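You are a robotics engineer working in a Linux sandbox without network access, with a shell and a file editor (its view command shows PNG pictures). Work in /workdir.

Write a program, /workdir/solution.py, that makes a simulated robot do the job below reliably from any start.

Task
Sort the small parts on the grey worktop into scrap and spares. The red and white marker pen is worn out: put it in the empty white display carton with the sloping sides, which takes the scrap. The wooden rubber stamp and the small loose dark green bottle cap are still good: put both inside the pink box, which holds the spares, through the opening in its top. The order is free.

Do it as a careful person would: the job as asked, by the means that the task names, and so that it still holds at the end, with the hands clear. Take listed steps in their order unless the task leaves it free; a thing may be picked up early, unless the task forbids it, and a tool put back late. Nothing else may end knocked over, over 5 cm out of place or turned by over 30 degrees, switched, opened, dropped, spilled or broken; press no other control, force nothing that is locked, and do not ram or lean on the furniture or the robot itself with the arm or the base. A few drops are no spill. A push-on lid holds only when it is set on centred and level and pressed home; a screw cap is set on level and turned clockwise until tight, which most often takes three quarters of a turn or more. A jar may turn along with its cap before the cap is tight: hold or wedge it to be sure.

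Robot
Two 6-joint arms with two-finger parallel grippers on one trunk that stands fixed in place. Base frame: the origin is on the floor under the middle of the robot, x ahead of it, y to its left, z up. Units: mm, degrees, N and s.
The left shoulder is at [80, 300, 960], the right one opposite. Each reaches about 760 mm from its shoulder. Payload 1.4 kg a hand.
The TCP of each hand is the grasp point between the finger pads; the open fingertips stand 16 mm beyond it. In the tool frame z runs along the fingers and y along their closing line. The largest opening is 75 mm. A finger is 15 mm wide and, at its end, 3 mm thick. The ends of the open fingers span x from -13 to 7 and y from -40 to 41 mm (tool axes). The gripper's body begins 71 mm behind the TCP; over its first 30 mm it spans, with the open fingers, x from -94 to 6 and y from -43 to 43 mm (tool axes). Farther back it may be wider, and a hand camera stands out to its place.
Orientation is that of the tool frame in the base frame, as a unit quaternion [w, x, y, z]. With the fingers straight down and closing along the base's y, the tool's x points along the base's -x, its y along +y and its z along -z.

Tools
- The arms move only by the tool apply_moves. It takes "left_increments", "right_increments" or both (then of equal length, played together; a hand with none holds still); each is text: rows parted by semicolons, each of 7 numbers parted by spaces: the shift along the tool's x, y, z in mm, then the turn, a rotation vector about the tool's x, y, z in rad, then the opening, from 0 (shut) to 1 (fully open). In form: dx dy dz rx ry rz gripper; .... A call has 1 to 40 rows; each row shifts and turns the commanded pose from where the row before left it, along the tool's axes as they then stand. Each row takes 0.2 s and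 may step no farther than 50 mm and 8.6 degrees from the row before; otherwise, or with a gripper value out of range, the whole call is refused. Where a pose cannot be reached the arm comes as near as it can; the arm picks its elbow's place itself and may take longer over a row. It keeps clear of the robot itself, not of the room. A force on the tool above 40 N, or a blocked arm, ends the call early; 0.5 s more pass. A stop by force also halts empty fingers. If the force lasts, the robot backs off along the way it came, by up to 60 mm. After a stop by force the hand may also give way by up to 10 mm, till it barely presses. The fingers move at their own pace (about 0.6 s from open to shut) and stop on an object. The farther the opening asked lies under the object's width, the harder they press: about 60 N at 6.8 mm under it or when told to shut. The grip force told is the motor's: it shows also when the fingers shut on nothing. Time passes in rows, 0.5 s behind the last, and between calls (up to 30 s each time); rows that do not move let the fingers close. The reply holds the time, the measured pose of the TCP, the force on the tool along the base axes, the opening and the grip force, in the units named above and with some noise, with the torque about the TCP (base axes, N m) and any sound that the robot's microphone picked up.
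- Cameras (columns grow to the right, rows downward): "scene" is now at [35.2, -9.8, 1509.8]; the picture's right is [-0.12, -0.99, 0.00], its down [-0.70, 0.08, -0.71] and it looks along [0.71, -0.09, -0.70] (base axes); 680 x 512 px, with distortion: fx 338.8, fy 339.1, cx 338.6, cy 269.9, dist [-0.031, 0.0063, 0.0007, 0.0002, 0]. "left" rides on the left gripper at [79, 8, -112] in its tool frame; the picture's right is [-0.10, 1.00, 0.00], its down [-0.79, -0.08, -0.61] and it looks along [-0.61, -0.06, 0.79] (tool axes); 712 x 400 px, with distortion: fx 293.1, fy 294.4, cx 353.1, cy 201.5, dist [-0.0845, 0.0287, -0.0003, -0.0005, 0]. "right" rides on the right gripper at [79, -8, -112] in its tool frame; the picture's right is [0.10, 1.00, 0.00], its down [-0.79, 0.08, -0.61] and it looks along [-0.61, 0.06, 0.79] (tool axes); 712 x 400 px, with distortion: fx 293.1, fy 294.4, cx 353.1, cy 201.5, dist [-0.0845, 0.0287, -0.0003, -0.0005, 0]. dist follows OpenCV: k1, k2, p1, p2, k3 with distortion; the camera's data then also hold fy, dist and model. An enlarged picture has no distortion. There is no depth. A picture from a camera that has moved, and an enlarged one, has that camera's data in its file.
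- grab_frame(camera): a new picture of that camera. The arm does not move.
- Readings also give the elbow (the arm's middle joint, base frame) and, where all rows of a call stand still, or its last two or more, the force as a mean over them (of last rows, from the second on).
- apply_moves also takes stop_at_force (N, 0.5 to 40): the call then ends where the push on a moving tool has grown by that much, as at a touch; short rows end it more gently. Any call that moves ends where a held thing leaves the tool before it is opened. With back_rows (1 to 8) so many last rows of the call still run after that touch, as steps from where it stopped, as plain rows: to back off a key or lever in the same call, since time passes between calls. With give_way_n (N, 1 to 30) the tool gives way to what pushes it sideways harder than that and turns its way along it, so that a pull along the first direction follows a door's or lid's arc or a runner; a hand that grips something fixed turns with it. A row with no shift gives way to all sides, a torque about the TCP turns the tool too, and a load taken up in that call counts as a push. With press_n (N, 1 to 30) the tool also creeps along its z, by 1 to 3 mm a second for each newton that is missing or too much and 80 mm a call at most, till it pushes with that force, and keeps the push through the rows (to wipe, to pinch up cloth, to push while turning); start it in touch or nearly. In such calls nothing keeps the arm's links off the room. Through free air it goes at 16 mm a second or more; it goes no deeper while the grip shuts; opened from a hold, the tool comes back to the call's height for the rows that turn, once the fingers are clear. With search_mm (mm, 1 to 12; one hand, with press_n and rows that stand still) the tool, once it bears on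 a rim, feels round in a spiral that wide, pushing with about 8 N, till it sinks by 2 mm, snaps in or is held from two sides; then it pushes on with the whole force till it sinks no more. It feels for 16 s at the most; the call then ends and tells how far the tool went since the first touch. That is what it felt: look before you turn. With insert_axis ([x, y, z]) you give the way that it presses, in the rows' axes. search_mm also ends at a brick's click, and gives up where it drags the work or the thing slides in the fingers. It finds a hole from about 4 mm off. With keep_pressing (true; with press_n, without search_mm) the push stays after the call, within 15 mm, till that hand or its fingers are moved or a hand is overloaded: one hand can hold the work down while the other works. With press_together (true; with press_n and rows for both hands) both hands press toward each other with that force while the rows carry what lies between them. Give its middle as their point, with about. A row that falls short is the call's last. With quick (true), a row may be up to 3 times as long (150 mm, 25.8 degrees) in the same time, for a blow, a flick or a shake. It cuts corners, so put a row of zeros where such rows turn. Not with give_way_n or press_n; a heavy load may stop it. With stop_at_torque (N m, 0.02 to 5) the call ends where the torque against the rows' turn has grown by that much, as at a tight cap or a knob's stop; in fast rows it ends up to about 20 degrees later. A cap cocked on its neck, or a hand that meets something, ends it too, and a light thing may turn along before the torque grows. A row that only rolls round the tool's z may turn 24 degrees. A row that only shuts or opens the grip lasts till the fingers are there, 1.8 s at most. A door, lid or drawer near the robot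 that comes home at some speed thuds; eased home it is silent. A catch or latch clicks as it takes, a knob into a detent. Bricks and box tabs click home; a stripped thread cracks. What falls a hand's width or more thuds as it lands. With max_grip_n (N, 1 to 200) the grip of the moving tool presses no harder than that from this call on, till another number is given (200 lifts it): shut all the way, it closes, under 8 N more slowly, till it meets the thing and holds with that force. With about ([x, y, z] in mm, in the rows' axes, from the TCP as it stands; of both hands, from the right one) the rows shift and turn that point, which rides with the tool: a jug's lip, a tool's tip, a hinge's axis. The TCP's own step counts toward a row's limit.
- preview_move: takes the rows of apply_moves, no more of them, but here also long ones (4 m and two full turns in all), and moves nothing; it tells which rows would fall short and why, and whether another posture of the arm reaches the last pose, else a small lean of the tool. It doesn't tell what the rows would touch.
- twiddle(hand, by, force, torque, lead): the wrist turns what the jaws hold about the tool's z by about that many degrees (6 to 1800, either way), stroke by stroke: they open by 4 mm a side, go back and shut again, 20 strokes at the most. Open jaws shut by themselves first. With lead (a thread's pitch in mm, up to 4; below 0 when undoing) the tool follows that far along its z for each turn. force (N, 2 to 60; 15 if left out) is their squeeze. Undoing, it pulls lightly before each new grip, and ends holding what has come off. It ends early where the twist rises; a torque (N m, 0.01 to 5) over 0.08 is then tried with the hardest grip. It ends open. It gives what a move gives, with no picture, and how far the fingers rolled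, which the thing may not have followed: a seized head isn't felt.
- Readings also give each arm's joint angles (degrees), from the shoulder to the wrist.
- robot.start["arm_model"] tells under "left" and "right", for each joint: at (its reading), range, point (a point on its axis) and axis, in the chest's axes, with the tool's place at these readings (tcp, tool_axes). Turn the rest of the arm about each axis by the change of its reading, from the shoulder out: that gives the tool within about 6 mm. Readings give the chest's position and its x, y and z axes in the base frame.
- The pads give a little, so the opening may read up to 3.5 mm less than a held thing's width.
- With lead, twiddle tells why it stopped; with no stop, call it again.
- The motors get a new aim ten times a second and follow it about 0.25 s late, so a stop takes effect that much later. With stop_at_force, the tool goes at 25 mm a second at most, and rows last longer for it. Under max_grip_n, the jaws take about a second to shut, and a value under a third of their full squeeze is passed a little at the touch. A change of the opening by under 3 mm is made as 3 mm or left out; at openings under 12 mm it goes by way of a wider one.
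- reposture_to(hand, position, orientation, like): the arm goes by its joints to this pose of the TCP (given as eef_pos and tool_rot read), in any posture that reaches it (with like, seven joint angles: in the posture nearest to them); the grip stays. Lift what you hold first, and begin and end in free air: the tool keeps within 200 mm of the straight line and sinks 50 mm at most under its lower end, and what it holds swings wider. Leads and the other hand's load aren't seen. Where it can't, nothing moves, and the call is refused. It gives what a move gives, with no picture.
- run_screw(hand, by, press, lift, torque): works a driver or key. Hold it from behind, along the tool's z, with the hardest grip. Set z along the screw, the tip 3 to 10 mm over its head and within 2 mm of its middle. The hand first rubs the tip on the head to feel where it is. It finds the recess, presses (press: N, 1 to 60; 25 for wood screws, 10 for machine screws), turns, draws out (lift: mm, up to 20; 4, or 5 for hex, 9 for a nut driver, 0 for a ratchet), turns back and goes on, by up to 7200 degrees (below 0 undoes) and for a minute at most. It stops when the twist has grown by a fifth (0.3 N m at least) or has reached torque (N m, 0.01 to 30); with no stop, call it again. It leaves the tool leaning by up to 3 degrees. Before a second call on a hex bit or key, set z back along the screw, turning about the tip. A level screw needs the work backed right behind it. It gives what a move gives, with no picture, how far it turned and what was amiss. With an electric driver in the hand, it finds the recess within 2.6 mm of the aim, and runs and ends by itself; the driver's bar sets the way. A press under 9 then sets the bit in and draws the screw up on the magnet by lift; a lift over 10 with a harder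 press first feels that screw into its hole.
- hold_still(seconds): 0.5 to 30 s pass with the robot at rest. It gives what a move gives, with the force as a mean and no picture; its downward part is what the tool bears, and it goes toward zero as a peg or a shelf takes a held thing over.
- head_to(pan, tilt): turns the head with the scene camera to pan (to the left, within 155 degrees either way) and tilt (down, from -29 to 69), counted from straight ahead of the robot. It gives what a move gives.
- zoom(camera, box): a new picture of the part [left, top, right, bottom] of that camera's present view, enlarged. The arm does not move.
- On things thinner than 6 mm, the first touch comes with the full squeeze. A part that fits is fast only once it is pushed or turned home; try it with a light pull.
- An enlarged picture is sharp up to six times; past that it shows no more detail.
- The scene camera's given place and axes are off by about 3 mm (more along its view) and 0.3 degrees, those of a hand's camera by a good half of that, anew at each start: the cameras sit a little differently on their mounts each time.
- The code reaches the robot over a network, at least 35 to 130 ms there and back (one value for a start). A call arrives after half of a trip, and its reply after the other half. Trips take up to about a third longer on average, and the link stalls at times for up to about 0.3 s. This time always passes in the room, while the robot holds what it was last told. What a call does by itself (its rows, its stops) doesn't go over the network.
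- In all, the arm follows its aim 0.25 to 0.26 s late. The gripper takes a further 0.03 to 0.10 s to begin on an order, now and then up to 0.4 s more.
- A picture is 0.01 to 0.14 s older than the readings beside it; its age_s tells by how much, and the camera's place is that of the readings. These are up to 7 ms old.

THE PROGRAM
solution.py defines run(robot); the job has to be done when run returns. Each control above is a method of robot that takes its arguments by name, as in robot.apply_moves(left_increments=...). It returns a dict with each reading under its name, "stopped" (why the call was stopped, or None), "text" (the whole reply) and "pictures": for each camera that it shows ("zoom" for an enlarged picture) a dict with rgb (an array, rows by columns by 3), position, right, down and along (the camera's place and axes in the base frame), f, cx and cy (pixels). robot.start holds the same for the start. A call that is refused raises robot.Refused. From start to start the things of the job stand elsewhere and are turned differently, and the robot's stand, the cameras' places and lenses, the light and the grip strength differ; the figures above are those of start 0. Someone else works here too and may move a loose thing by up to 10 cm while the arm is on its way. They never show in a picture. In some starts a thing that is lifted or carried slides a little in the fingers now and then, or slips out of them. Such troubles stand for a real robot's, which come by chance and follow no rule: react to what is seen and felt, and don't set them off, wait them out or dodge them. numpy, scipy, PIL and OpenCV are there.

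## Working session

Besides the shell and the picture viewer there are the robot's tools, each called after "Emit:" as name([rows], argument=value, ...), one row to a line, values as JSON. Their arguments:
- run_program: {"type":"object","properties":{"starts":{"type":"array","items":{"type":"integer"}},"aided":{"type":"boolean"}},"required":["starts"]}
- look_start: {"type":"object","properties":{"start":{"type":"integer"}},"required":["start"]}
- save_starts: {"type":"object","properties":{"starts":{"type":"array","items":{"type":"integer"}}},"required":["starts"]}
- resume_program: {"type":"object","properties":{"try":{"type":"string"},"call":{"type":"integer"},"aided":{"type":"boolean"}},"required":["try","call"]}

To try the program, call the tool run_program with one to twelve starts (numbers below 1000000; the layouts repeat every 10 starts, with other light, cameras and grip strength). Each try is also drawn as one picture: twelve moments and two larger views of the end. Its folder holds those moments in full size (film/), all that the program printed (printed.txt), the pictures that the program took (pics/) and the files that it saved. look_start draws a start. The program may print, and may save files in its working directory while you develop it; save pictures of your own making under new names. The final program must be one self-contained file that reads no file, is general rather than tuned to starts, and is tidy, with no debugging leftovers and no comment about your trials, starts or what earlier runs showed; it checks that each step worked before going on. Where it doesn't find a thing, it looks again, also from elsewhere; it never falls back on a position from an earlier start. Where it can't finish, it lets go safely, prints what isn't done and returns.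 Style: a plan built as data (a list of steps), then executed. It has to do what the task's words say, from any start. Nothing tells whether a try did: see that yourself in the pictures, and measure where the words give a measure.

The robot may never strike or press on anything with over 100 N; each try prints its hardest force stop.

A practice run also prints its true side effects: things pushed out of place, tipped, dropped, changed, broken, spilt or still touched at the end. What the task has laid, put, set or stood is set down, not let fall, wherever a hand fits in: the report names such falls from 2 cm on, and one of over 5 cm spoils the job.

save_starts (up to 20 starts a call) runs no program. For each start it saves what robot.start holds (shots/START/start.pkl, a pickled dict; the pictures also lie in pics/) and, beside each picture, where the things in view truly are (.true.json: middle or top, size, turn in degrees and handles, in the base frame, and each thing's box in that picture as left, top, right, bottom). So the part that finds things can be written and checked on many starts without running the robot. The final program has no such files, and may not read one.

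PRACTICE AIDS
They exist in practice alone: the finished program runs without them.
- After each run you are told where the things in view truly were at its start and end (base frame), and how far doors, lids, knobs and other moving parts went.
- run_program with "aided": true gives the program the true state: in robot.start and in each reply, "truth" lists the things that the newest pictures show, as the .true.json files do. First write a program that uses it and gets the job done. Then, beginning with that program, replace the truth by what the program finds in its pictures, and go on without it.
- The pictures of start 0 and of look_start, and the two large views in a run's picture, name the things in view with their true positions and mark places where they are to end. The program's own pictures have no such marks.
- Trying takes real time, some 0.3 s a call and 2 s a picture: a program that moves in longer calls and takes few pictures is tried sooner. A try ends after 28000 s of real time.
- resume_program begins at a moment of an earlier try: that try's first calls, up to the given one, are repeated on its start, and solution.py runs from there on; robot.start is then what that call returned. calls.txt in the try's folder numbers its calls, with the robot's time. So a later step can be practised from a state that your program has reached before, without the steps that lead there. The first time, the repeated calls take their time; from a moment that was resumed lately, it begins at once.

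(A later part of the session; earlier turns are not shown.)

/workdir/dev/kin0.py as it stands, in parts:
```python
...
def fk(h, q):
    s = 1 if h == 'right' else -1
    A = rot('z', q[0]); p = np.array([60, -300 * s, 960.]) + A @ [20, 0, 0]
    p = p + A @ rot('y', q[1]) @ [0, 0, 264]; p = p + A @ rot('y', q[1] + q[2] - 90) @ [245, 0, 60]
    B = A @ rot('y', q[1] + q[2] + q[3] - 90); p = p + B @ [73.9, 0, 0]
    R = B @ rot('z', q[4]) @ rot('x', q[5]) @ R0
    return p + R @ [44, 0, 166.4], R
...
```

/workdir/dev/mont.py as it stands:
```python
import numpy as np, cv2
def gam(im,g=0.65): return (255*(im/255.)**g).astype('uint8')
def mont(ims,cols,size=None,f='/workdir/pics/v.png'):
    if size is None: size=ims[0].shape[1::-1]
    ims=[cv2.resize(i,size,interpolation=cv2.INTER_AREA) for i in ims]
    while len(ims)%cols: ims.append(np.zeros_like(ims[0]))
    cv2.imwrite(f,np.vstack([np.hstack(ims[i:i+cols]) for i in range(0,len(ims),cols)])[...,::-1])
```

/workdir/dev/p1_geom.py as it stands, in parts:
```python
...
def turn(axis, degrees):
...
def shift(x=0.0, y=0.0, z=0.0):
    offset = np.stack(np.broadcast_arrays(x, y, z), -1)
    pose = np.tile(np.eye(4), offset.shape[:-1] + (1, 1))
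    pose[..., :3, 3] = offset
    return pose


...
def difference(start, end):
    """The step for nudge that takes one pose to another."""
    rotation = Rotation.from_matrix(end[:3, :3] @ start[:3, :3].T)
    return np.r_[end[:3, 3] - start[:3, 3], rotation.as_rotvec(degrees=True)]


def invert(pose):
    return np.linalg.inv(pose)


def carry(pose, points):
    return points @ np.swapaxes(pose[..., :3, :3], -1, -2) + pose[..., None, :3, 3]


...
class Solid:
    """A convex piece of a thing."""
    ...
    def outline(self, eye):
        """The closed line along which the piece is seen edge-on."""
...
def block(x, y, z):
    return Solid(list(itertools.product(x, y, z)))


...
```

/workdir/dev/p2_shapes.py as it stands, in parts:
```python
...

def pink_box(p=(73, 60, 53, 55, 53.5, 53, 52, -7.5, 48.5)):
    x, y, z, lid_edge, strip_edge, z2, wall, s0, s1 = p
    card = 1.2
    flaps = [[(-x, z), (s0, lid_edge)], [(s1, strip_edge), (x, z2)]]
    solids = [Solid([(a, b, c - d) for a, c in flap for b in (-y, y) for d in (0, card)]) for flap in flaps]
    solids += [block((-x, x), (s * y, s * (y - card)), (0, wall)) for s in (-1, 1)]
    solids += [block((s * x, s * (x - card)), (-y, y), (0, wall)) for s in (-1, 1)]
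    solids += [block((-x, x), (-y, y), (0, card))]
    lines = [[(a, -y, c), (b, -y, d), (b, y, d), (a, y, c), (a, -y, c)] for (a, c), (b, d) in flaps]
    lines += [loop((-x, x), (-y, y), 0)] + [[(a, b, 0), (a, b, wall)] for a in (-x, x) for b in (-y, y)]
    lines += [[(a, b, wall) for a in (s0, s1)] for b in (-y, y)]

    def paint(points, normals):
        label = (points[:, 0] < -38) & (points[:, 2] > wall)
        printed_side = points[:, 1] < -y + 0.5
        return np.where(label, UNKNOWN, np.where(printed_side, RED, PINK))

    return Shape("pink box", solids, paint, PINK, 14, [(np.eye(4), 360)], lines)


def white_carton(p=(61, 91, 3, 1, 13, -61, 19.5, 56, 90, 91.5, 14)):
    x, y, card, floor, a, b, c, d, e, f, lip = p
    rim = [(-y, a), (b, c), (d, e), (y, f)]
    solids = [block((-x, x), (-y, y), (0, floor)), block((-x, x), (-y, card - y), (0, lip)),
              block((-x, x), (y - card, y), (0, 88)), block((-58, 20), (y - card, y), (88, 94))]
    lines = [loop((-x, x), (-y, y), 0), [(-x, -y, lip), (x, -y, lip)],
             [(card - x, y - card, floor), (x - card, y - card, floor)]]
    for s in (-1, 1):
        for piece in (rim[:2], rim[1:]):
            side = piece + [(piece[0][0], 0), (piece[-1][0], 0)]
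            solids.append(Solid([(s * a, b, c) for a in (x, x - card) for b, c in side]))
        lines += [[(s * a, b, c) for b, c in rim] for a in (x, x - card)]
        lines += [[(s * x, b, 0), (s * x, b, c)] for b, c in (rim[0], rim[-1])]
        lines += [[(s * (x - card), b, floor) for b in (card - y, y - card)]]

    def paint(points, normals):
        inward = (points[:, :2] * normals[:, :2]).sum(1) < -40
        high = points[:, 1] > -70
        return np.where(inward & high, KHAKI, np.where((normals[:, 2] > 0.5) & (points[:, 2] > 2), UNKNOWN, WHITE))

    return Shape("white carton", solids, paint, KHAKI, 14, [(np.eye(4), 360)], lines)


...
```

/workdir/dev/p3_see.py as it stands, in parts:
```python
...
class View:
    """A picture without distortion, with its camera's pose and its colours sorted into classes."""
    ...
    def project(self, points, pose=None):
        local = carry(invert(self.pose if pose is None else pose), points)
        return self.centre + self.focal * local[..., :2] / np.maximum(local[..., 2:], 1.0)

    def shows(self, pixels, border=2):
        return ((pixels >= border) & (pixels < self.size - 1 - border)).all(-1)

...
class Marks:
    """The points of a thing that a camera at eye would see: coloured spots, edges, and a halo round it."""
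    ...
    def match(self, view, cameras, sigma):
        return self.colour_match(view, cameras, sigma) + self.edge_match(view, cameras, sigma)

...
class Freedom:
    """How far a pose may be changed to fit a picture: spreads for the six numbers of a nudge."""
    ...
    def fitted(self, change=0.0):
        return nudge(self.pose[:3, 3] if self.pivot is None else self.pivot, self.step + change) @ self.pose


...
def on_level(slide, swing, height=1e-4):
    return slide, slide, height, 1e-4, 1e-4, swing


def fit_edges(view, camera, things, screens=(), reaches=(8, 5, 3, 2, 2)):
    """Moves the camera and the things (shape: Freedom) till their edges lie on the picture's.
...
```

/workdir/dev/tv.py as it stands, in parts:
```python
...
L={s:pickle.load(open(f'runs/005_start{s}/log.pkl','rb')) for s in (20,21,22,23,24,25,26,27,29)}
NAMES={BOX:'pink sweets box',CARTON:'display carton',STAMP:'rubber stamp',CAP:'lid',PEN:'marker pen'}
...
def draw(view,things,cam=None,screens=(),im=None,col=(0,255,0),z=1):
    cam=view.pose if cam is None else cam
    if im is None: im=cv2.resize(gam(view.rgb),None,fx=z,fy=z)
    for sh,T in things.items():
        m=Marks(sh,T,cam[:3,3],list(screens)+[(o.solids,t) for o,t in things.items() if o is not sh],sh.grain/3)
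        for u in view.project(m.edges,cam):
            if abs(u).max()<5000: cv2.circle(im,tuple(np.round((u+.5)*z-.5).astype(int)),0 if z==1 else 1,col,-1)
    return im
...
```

```bash
cd /workdir; python3 - <<'EOF'
s=open('dev/p2_shapes.py').read()
s=s.replace("(73, 60, 53, 55, 53.5, 53, 52, -7.5, 48.5)","(73, 59.8, 54.2, 54.3, 53.4, 54, 52, -7.3, 48.1)").replace("(61, 91, 3, 1, 13, -61, 19.5, 56, 90, 91.5, 14)","(61, 91, 2.7, 1, 13.8, -61, 20, 56, 91, 93, 13.8)")
s+='''

# ---------------------------------------------------------------- the hand, in the tool frame

FINGER = [(16, -8, 3), (0, -19, 6), (-20, -36, 12), (-40, -62, 22), (-54, -94, 31), (-72, -94, 29)]  # z, back, thickness
PALM = [block((-94, 6), (-43, 43), (-55, -84))]


def fingers(width):
    """The pieces of both fingers at that opening."""
    return [Solid([(x, side * (width / 2 + y), z) for z, back, thick in FINGER[k:k + 3]
                   for x in (back, 7) for y in (0, thick)]) for side in (-1, 1) for k in (0, 2, 3)]
'''
open('dev/p2_shapes.py','w').write(s)
open('dev/p3_see.py','a').write('''

def align(view, camera, things, screens, rng, weights=None):
    """Brings a camera whose pose is only roughly known close enough for fit_edges."""
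    spread = np.array(camera.spread, float)
    scatter = np.diag(spread ** 2) * 1.5
    for sigma, rounds in ((8, 4), (4, 3), (2, 3)):
        pose = camera.fitted()
        marks = {shape: Marks(shape, place, pose[:3, 3], list(screens) + [
            (other.solids, there) for other, there in things.items() if other is not shape])
            for shape, place in things.items()}
        for _ in range(rounds):
            changes = rng.multivariate_normal(np.zeros(6), scatter, 400)
            changes[200] = 0
            cameras = camera.fitted(changes)
            merit = -0.02 * (((camera.step + changes) / spread) ** 2).sum(1)
            for shape, mark in marks.items():
                in_view = view.shows(view.project(mark.edges, pose)).sum() / max(mark.whole, 1)
                if in_view > 0.15:
                    merit += min(2 * in_view, 1) * (weights or {}).get(shape, 1) * mark.match(view, cameras, sigma)
            best = changes[np.argsort(-merit)[:25]]
            camera.step = camera.step + best.mean(0)
            scatter = 0.25 * scatter + 1.1 * np.cov(best.T)
''')
EOF
cat > dev/th.py <<'EOF'
from tv import *
fits=pickle.load(open('dev/fits.pkl','rb'))
rng=np.random.default_rng(0); ims=[]
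for s,l in L.items():
    things={}
    for sh in SHAPES:
        t=l['truth'][NAMES[sh]]; things[sh]=shift(*t['centre'][:2],TOP)@turn('z',t['yaw'])@sh.rests[0][0]
    for k,(h,n,(p,R),q,pic,cmd) in enumerate(l['hand']):
        t0=time.time(); tool=np.eye(4); tool[:3,:3]=R; tool[:3,3]=p; v=View(pic); mount=invert(tool)@v.pose
        cam=Freedom(v.pose,(8,8,8,3,3,3),p); hand=fingers(75)+PALM
        align(v,cam,things,[(hand,tool)],rng); a=cam.step.copy()
        fr={sh:Freedom(T,on_level(1.5,1)) for sh,T in things.items()}
        sup=fit_edges(v,cam,fr,[(hand,cam.fitted()@invert(mount))])
        print(s,h[0],n[:5],q.round().astype(int),'err',cam.step.round(1),'d',np.abs(cam.step-a).max().round(1),' '.join('%s %.2f/%d'%(sh.name.split()[1][:3],*x) for sh,x in sup.items() if x[1]>15),'%.1fs'%(time.time()-t0))
        if (s,k) in [(26,0),(21,4),(20,1),(23,2)]:
            T=cam.fitted()@invert(mount); im=draw(v,{sh:f.fitted() for sh,f in fr.items()},cam.fitted(),[(hand,T)])
            for so in hand:
                cv2.polylines(im,[v.project(carry(T,so.outline(mount[:3,3])),cam.fitted()).round().astype('int32')],False,(255,255,0))
            ims.append(im)
mont(ims,2)
EOF
python3 dev/th.py
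```

```text
20 l pink  [-22  44  41  60   0   0] err [-1.8  3.5  1.9  0.7  0.2 -0.5] d 0.9 box 0.80/187 car 0.75/295 pen 1.00/16 0.5s
20 l rubbe [-21   9  88  63   0   0] err [-3.9  1.3  3.6  0.4 -0.1 -0.6] d 1.6 box 0.76/239 car 0.92/99 sta 0.94/185 cap 0.98/96 pen 0.59/192 0.6s
20 r displ [ 8 40 45 65  0  0] err [-2.9  0.1 -5.8 -1.7  2.2  0.5] d 3.3 box 0.98/167 car 0.92/204 0.5s
20 r lid [11  9 88 63  0  0] err [-2.8 -0.5 -2.1 -1.9  2.1  0.8] d 0.9 box 0.98/89 car 0.89/189 sta 0.97/90 cap 1.00/96 pen 0.97/189 0.6s
20 r marke [30 16 80 64  0  0] err [-0.4 -4.5 -3.9 -2.7  1.3  0.9] d 0.3 box 0.99/150 car 0.96/272 sta 0.98/143 cap 1.00/61 pen 0.95/188 0.7s
21 l pink  [-23  46  42  48   0   0] err [ 0.   6.6 -0.2  3.1 -0.7 -4.1] d 2.9 box 0.70/168 car 0.68/109 0.5s
21 l rubbe [-12  35  52  73   0   0] err [-1.6  1.   2.5  1.9 -0.2 -4.3] d 0.4 box 0.81/166 car 0.76/77 sta 1.00/188 pen 0.58/74 0.6s
21 r displ [ 8 41 46 58  0  0] err [-2.3  1.1  0.3  3.6  0.1 -6. ] d 0.7 box 0.83/179 car 0.93/247 0.5s
21 r lid [ 8 19 75 65  0  0] err [ 0.3  2.4 -1.3  2.  -0.3 -6.4] d 1.9 box 0.93/206 car 0.79/236 sta 1.00/18 cap 1.00/96 pen 0.97/146 0.6s
21 r marke [20 16 80 65  0  0] err [-1.4 -0.2  0.9  1.7  0.3 -6.5] d 2.3 box 0.96/106 car 0.68/172 sta 0.86/185 cap 1.00/98 pen 0.84/190 0.6s
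22 l pink  [-25  40  53  43   0   0] err [ 1.3 -4.4  3.2 -0.6 -1.3  2.6] d 0.8 box 0.86/146 car 0.84/179 0.5s
22 l rubbe [-12  25  68  67   0   0] err [-0.1 -4.5  3.5  1.2 -1.9  2.9] d 0.8 box 0.85/170 car 0.89/219 sta 0.99/187 pen 0.90/159 0.6s
22 r displ [12 38 48 70  0  0] err [ 1.1  1.2 -0.6 -1.3 -1.3  1.1] d 2.1 box 0.94/216 car 0.91/247 pen 0.76/96 0.6s
22 r lid [ 9  8 90 63  0  0] err [ 0.8  0.9  0.2 -1.3 -1.2  1.6] d 1.2 box 0.99/75 car 0.76/224 sta 0.94/181 cap 1.00/96 pen 0.77/192 0.6s
22 r marke [36 33 54 72  0  0] err [ 1.   2.1  0.2 -0.7 -1.9  1.4] d 2.5 box 0.89/165 car 0.92/188 pen 0.97/189 0.5s
23 l pink  [-22  45  50  30   0   0] err [  1.5   6.5 -19.9   2.4   4.6   0.7] d 1.4 box 0.81/180 car 0.67/64 0.4s
23 l rubbe [-22  43  38  79   0   0] err [-2.9  6.1 -4.7  2.7  5.2 -0.2] d 1.1 box 0.88/191 car 0.90/99 sta 0.99/164 cap 1.00/96 pen 0.57/191 0.6s
23 r displ [ 2 46 37 62  0  0] err [ 3.3  0.8 -1.8 -1.3 -1.1  2. ] d 0.6 box 0.91/141 car 0.87/207 0.5s
23 r lid [-1 18 77 65  0  0] err [ 3.7  2.4 -1.4 -0.8 -0.9  2.8] d 2.3 box 0.97/211 car 0.78/223 sta 1.00/33 cap 1.00/96 pen 0.78/189 0.6s
23 r marke [16 26 65 68  0  0] err [ 3.7  1.  -1.4 -0.5 -1.1  2.8] d 1.7 box 0.94/110 car 0.77/221 sta 0.99/194 cap 1.00/29 pen 0.83/173 0.6s
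24 l pink  [-27  38  49  57   0   0] err [-1.1 -2.5  3.5  1.4 -1.9 -1.6] d 0.9 box 0.77/148 car 0.82/225 sta 0.88/105 cap 0.98/96 pen 0.79/115 0.6s
24 r displ [12 40 50 51  0  0] err [ -0.8  -3.4 -12.8   0.3   3.7  -2. ] d 3.9 box 0.93/97 car 0.91/269 0.5s
24 r rubbe [31 21 73 66  0  0] err [  0.3 -10.4  -5.7  -1.5   3.4  -1.7] d 1.7 box 0.83/187 car 0.74/179 sta 0.92/171 cap 1.00/68 pen 0.83/151 0.6s
24 r lid [ 4 19 77 66  0  0] err [-1.6 -1.  -5.6  0.4  3.6 -1.5] d 1.4 box 0.84/200 car 0.83/131 sta 0.90/181 cap 1.00/96 pen 0.93/191 0.6s
24 r marke [14 15 81 64  0  0] err [-1.3 -4.7 -5.7 -0.4  3.5 -1.8] d 2.1 box 0.94/114 car 0.78/226 sta 0.93/190 cap 1.00/98 pen 0.95/190 0.6s
25 l pink  [-6 46 37 62  0  0] err [-6.6 -0.6  7.1 -0.4 -2.7  1.8] d 0.5 box 0.84/135 car 0.85/219 0.5s
25 l displ [-24  49  36  50   0   0] err [-7.7 -0.7  7.1 -1.7 -2.2  1.5] d 5.7 box 0.72/43 car 0.96/183 0.5s
25 l rubbe [-2 25 68 67  0  0] err [-4.7 -1.3  7.8  0.5 -3.   1.8] d 0.8 box 0.91/149 car 0.76/247 sta 0.87/187 0.5s
25 l marke [-34  25  67  68   0   0] err [-4.4 -3.5  7.2 -1.2 -2.6  1.9] d 0.4 box 0.82/193 car 0.85/250 cap 1.00/97 pen 0.97/173 0.6s
25 r lid [27 32 56 72  0  0] err [ 0.3 -1.8 -0.7  0.7  0.5 -2. ] d 1.5 box 0.93/55 car 0.87/269 sta 0.92/184 cap 1.00/96 pen 0.97/190 0.6s
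26 l pink  [-3 42 39 73  0  0] err [ 0.9  1.9  3.4 -1.6 -1.3  0.8] d 0.7 box 0.95/184 car 0.82/275 pen 0.90/125 0.5s
26 l displ [-25  47  42  41   0   0] err [  9.6  29.6 -18.9  -1.5  -3.4   3.3] d 1.5 car 0.56/224 0.4s
26 l rubbe [-5  8 90 63  0  0] err [ 0.1 -1.   5.8 -1.8 -1.   0.7] d 0.6 box 0.91/177 car 0.29/114 sta 0.94/182 cap 1.00/97 pen 0.95/189 0.5s
26 l marke [-26  39  46  70   0   0] err [ 0.1  1.1  2.3 -2.1 -0.6  0.5] d 3.4 box 1.00/89 car 0.11/272 cap 1.00/97 pen 0.96/185 0.5s
26 r lid [28 33 54 73  0  0] err [-0.6  2.  -0.6 -0.5 -0.4 -2.6] d 1.7 box 0.97/107 car 0.21/236 sta 0.96/188 cap 1.00/96 pen 0.55/171 0.5s
27 l pink  [-21  38  49  64   0   0] err [-0.4  2.1  0.3 -1.5  0.4  1.4] d 0.8 box 0.82/200 car 0.70/191 cap 1.00/97 0.4s
27 l rubbe [-5 22 72 66  0  0] err [ 0.6  0.7  1.1 -1.2 -0.1  1.7] d 1.7 box 0.73/198 car 0.77/148 sta 0.92/175 pen 0.97/162 0.5s
27 l marke [-18  12  85  64   0   0] err [-1.2  2.   0.4 -1.3 -0.2  1.9] d 1.3 box 0.73/210 car 0.89/46 sta 0.98/188 cap 1.00/97 pen 0.97/192 0.5s
27 r displ [17 42 47 52  0  0] err [ 1.6 -1.8 -6.6 -2.6  1.1  2.3] d 2.8 box 0.96/151 car 0.21/256 0.4s
27 r lid [22 27 65 68  0  0] err [-4.2 -4.2 -3.1 -1.9  0.1  2.1] d 0.4 box 0.84/85 car 0.17/188 sta 0.97/193 cap 1.00/96 pen 0.96/187 0.5s
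29 l pink  [-15  43  39  73   0   0] err [ 1.6  0.4 -0.6  0.5 -0.3  1.5] d 0.7 box 0.86/168 car 0.72/179 pen 0.75/115 0.4s
29 l rubbe [-24   4  94  63   0   0] err [ 0.3  1.9  1.8  0.5 -0.3  1.3] d 0.4 box 0.94/178 sta 0.99/160 cap 0.96/96 pen 0.97/78 0.4s
29 r displ [10 37 49 64  0  0] err [-5.2 -3.1 -2.3  1.6  1.2  1.5] d 0.5 box 0.88/177 car 0.87/277 pen 0.84/25 0.4s
29 r lid [11  9 89 63  0  0] err [-3.7 -0.9 -2.5  2.1  1.2  1.1] d 0.8 box 1.00/134 car 0.86/241 sta 1.00/90 cap 1.00/96 pen 0.96/189 0.5s
29 r marke [32 34 53 72  0  0] err [-3.3 -5.3 -3.5  1.1  1.8  1.3] d 1.8 box 0.99/138 car 0.94/153 sta 0.96/195 pen 0.94/190 0.5s
```

View /workdir/pics/v.png

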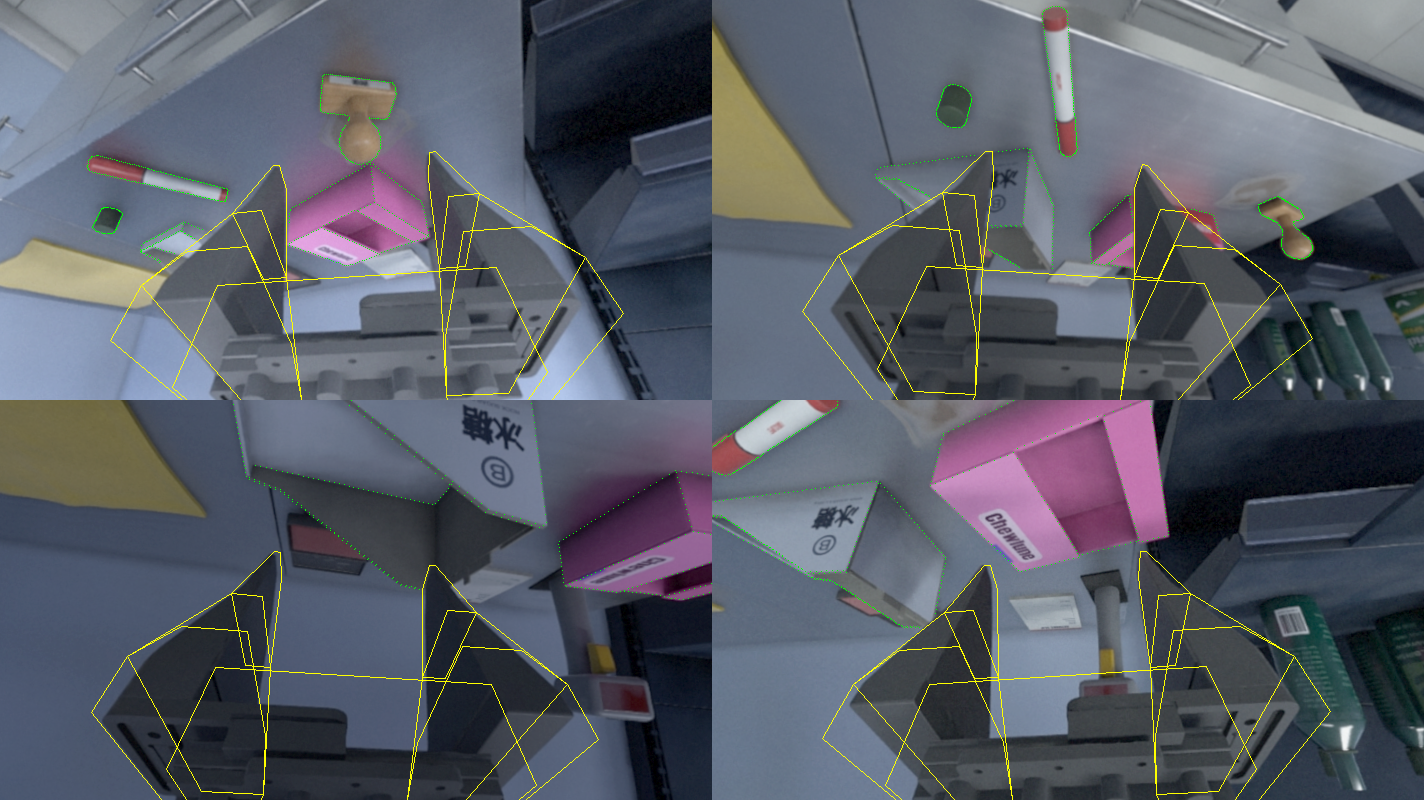

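```bash
cd /workdir
sed -i 's/^FINGER = .*/FINGER = [(16, -8, 3), (0, -17, 6), (-20, -33, 11), (-40, -56, 18), (-60, -94, 27), (-75, -94, 27)]  # z, back, thickness/; s/(-43, 43), (-55, -84))/(-43, 43), (-60, -101))/' dev/p2_shapes.py
cat > dev/tj.py <<'EOF'
from tv import *
import kin0
rng=np.random.default_rng(0); D={}
for s,l in L.items():
    things={}
    for sh in SHAPES:
        t=l['truth'][NAMES[sh]]; things[sh]=shift(*t['centre'][:2],TOP)@turn('z',t['yaw'])@sh.rests[0][0]
    for k,(h,n,(p,R),q,pic,cmd) in enumerate(l['hand']):
        if s==26 and k==1: continue
        tool=np.eye(4); tool[:3,:3]=R; tool[:3,3]=p; v=View(pic); mount=invert(tool)@v.pose
        cam=Freedom(v.pose,(8,8,8,3,3,3),p); hand=fingers(75)+PALM
        align(v,cam,things,[(hand,tool)],rng)
        fr={sh:Freedom(T,on_level(.7,.5)) for sh,T in things.items()}
        fit_edges(v,cam,fr,[(hand,cam.fitted()@invert(mount))])
        D.setdefault((s,h),[]).append((q,cam.step.copy(),p-cmd[0]))
pickle.dump(D,open('dev/D.pkl','wb'))
def T(h,q):
    p,R=kin0.fk(h,q); M=np.eye(4); M[:3,:3]=R; M[:3,3]=p; return M
for (s,h),d in D.items():
    J=np.vstack([np.array([difference(T(h,q),T(h,q+.1*e))/.1 for e in np.eye(6)]).T for q,_,_ in d]); y=np.concatenate([e for _,e,_ in d])
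    w=np.tile([1,1,1,3,3,3],len(d)); x=np.linalg.solve((J.T*w**2)@J+np.eye(6)/9,J.T@(w**2*y)); r=(y-J@x).reshape(-1,6)
    print(s,h[0],len(d),x.round(1),'res',np.abs(r).max(0).round(1),'const',np.abs(y.reshape(-1,6)-y.reshape(-1,6).mean(0)).max(0).round(1),'track',np.abs([e for *_,e in d]).max(0).round(0))
EOF
python3 dev/tj.py
```

```text
20 l 2 [ 0.  -0.3 -0.2  0.9  0.1  0.7] res [1.1 1.3 0.9 0.2 0.4 0.1] const [0.9 1.2 0.7 0.2 0.1 0.1] track [1. 1. 4.]
20 r 3 [ 0.4  1.6 -1.8  2.5 -1.2 -0.9] res [1.3 1.9 1.6 0.3 0.2 0. ] const [1.5 2.7 1.9 0.7 0.6 0.1] track [3. 1. 4.]
21 l 2 [-0.3  0.  -0.3  0.7  0.3  4.7] res [0.1 1.8 1.1 0.2 0.4 0.4] const [0.3 1.4 1.4 0.6 0.3 0.3] track [3. 3. 5.]
21 r 3 [-0.3 -0.7  1.2 -0.8 -0.4  6.5] res [2.1 1.3 0.8 0.2 0.2 0.3] const [1.2 1.2 1.  1.2 0.3 0.2] track [4. 3. 2.]
22 l 2 [-1.3 -1.1  1.4 -1.6  3.  -3.2] res [0.4 1.6 1.9 0.2 0.6 0.1] const [1.1 0.1 0.2 0.9 0.1 0.1] track [4. 3. 5.]
22 r 3 [ 0.7 -0.6  1.1 -1.4 -1.1 -1.3] res [0.8 1.1 1.2 0.1 0.3 0.2] const [0.1 0.6 0.3 0.4 0.4 0.3] track [1. 1. 3.]
23 l 2 [ 0.5  5.2 -8.   7.6  0.2  0.7] res [3.1 1.7 2.4 0.4 0.7 0.3] const [1.9 0.5 7.  0.1 0.2 0.5] track [4. 3. 6.]
23 r 3 [ 0.2 -0.   0.7 -1.5  0.3 -2.6] res [1.1 1.6 0.6 0.  0.2 0.3] const [0.7 0.9 0.4 0.5 0.2 0.5] track [3. 2. 3.]
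24 l 1 [-0.8 -1.1  1.4 -1.3  1.3  1.8] res [0.1 0.1 0.1 0.  0.1 0. ] const [0. 0. 0. 0. 0. 0.] track [2. 1. 4.]
24 r 4 [-0.8  2.7 -2.8  3.6  0.2  1.1] res [1.3 5.5 1.6 0.2 0.3 0.4] const [0.9 5.3 5.2 1.2 0.2 0.2] track [3. 2. 4.]
25 l 4 [-0.6 -2.8  3.1 -2.   1.2 -2.1] res [4.4 4.2 4.7 0.6 1.2 0.2] const [1.8 2.  0.5 1.2 0.5 0.3] track [3. 1. 5.]
25 r 1 [-0.4 -0.2  0.8 -0.5  0.2  1.8] res [0.1 0.  0.1 0.  0.  0. ] const [0. 0. 0. 0. 0. 0.] track [2. 3. 2.]
26 l 3 [ 0.7  0.1 -1.   0.3 -1.4 -0.8] res [2.5 2.2 1.6 0.6 1.1 0.4] const [2.3 2.7 1.5 0.4 1.6 0.3] track [3. 3. 4.]
26 r 1 [ 0.4  0.3 -0.3 -0.1 -1.3  2.5] res [0.  0.1 0.  0.  0.  0. ] const [0. 0. 0. 0. 0. 0.] track [1. 1. 2.]
27 l 3 [ 0.7 -0.3  0.3 -0.2 -0.8 -1.4] res [1.3 1.4 0.5 0.1 0.3 0.1] const [1.  1.  0.3 0.1 0.3 0.2] track [4. 2. 2.]
27 r 2 [ 0.1  0.9 -0.7  1.3 -0.5 -2.7] res [2.  0.6 0.2 0.2 0.2 0.3] const [1.6 0.7 1.5 0.4 0.1 0. ] track [2. 1. 4.]
29 l 2 [-0.2  0.1 -0.2  0.   1.2 -1.4] res [0.9 0.5 1.  0.1 0.1 0.2] const [0.5 0.6 1.  0.1 0.  0.2] track [4. 2. 3.]
29 r 3 [-1.1 -0.2  0.6  0.5  2.7 -1.4] res [1.8 1.4 1.2 0.2 0.1 0.1] const [1.6 2.4 0.7 0.5 0.4 0.2] track [4. 2. 3.]
```

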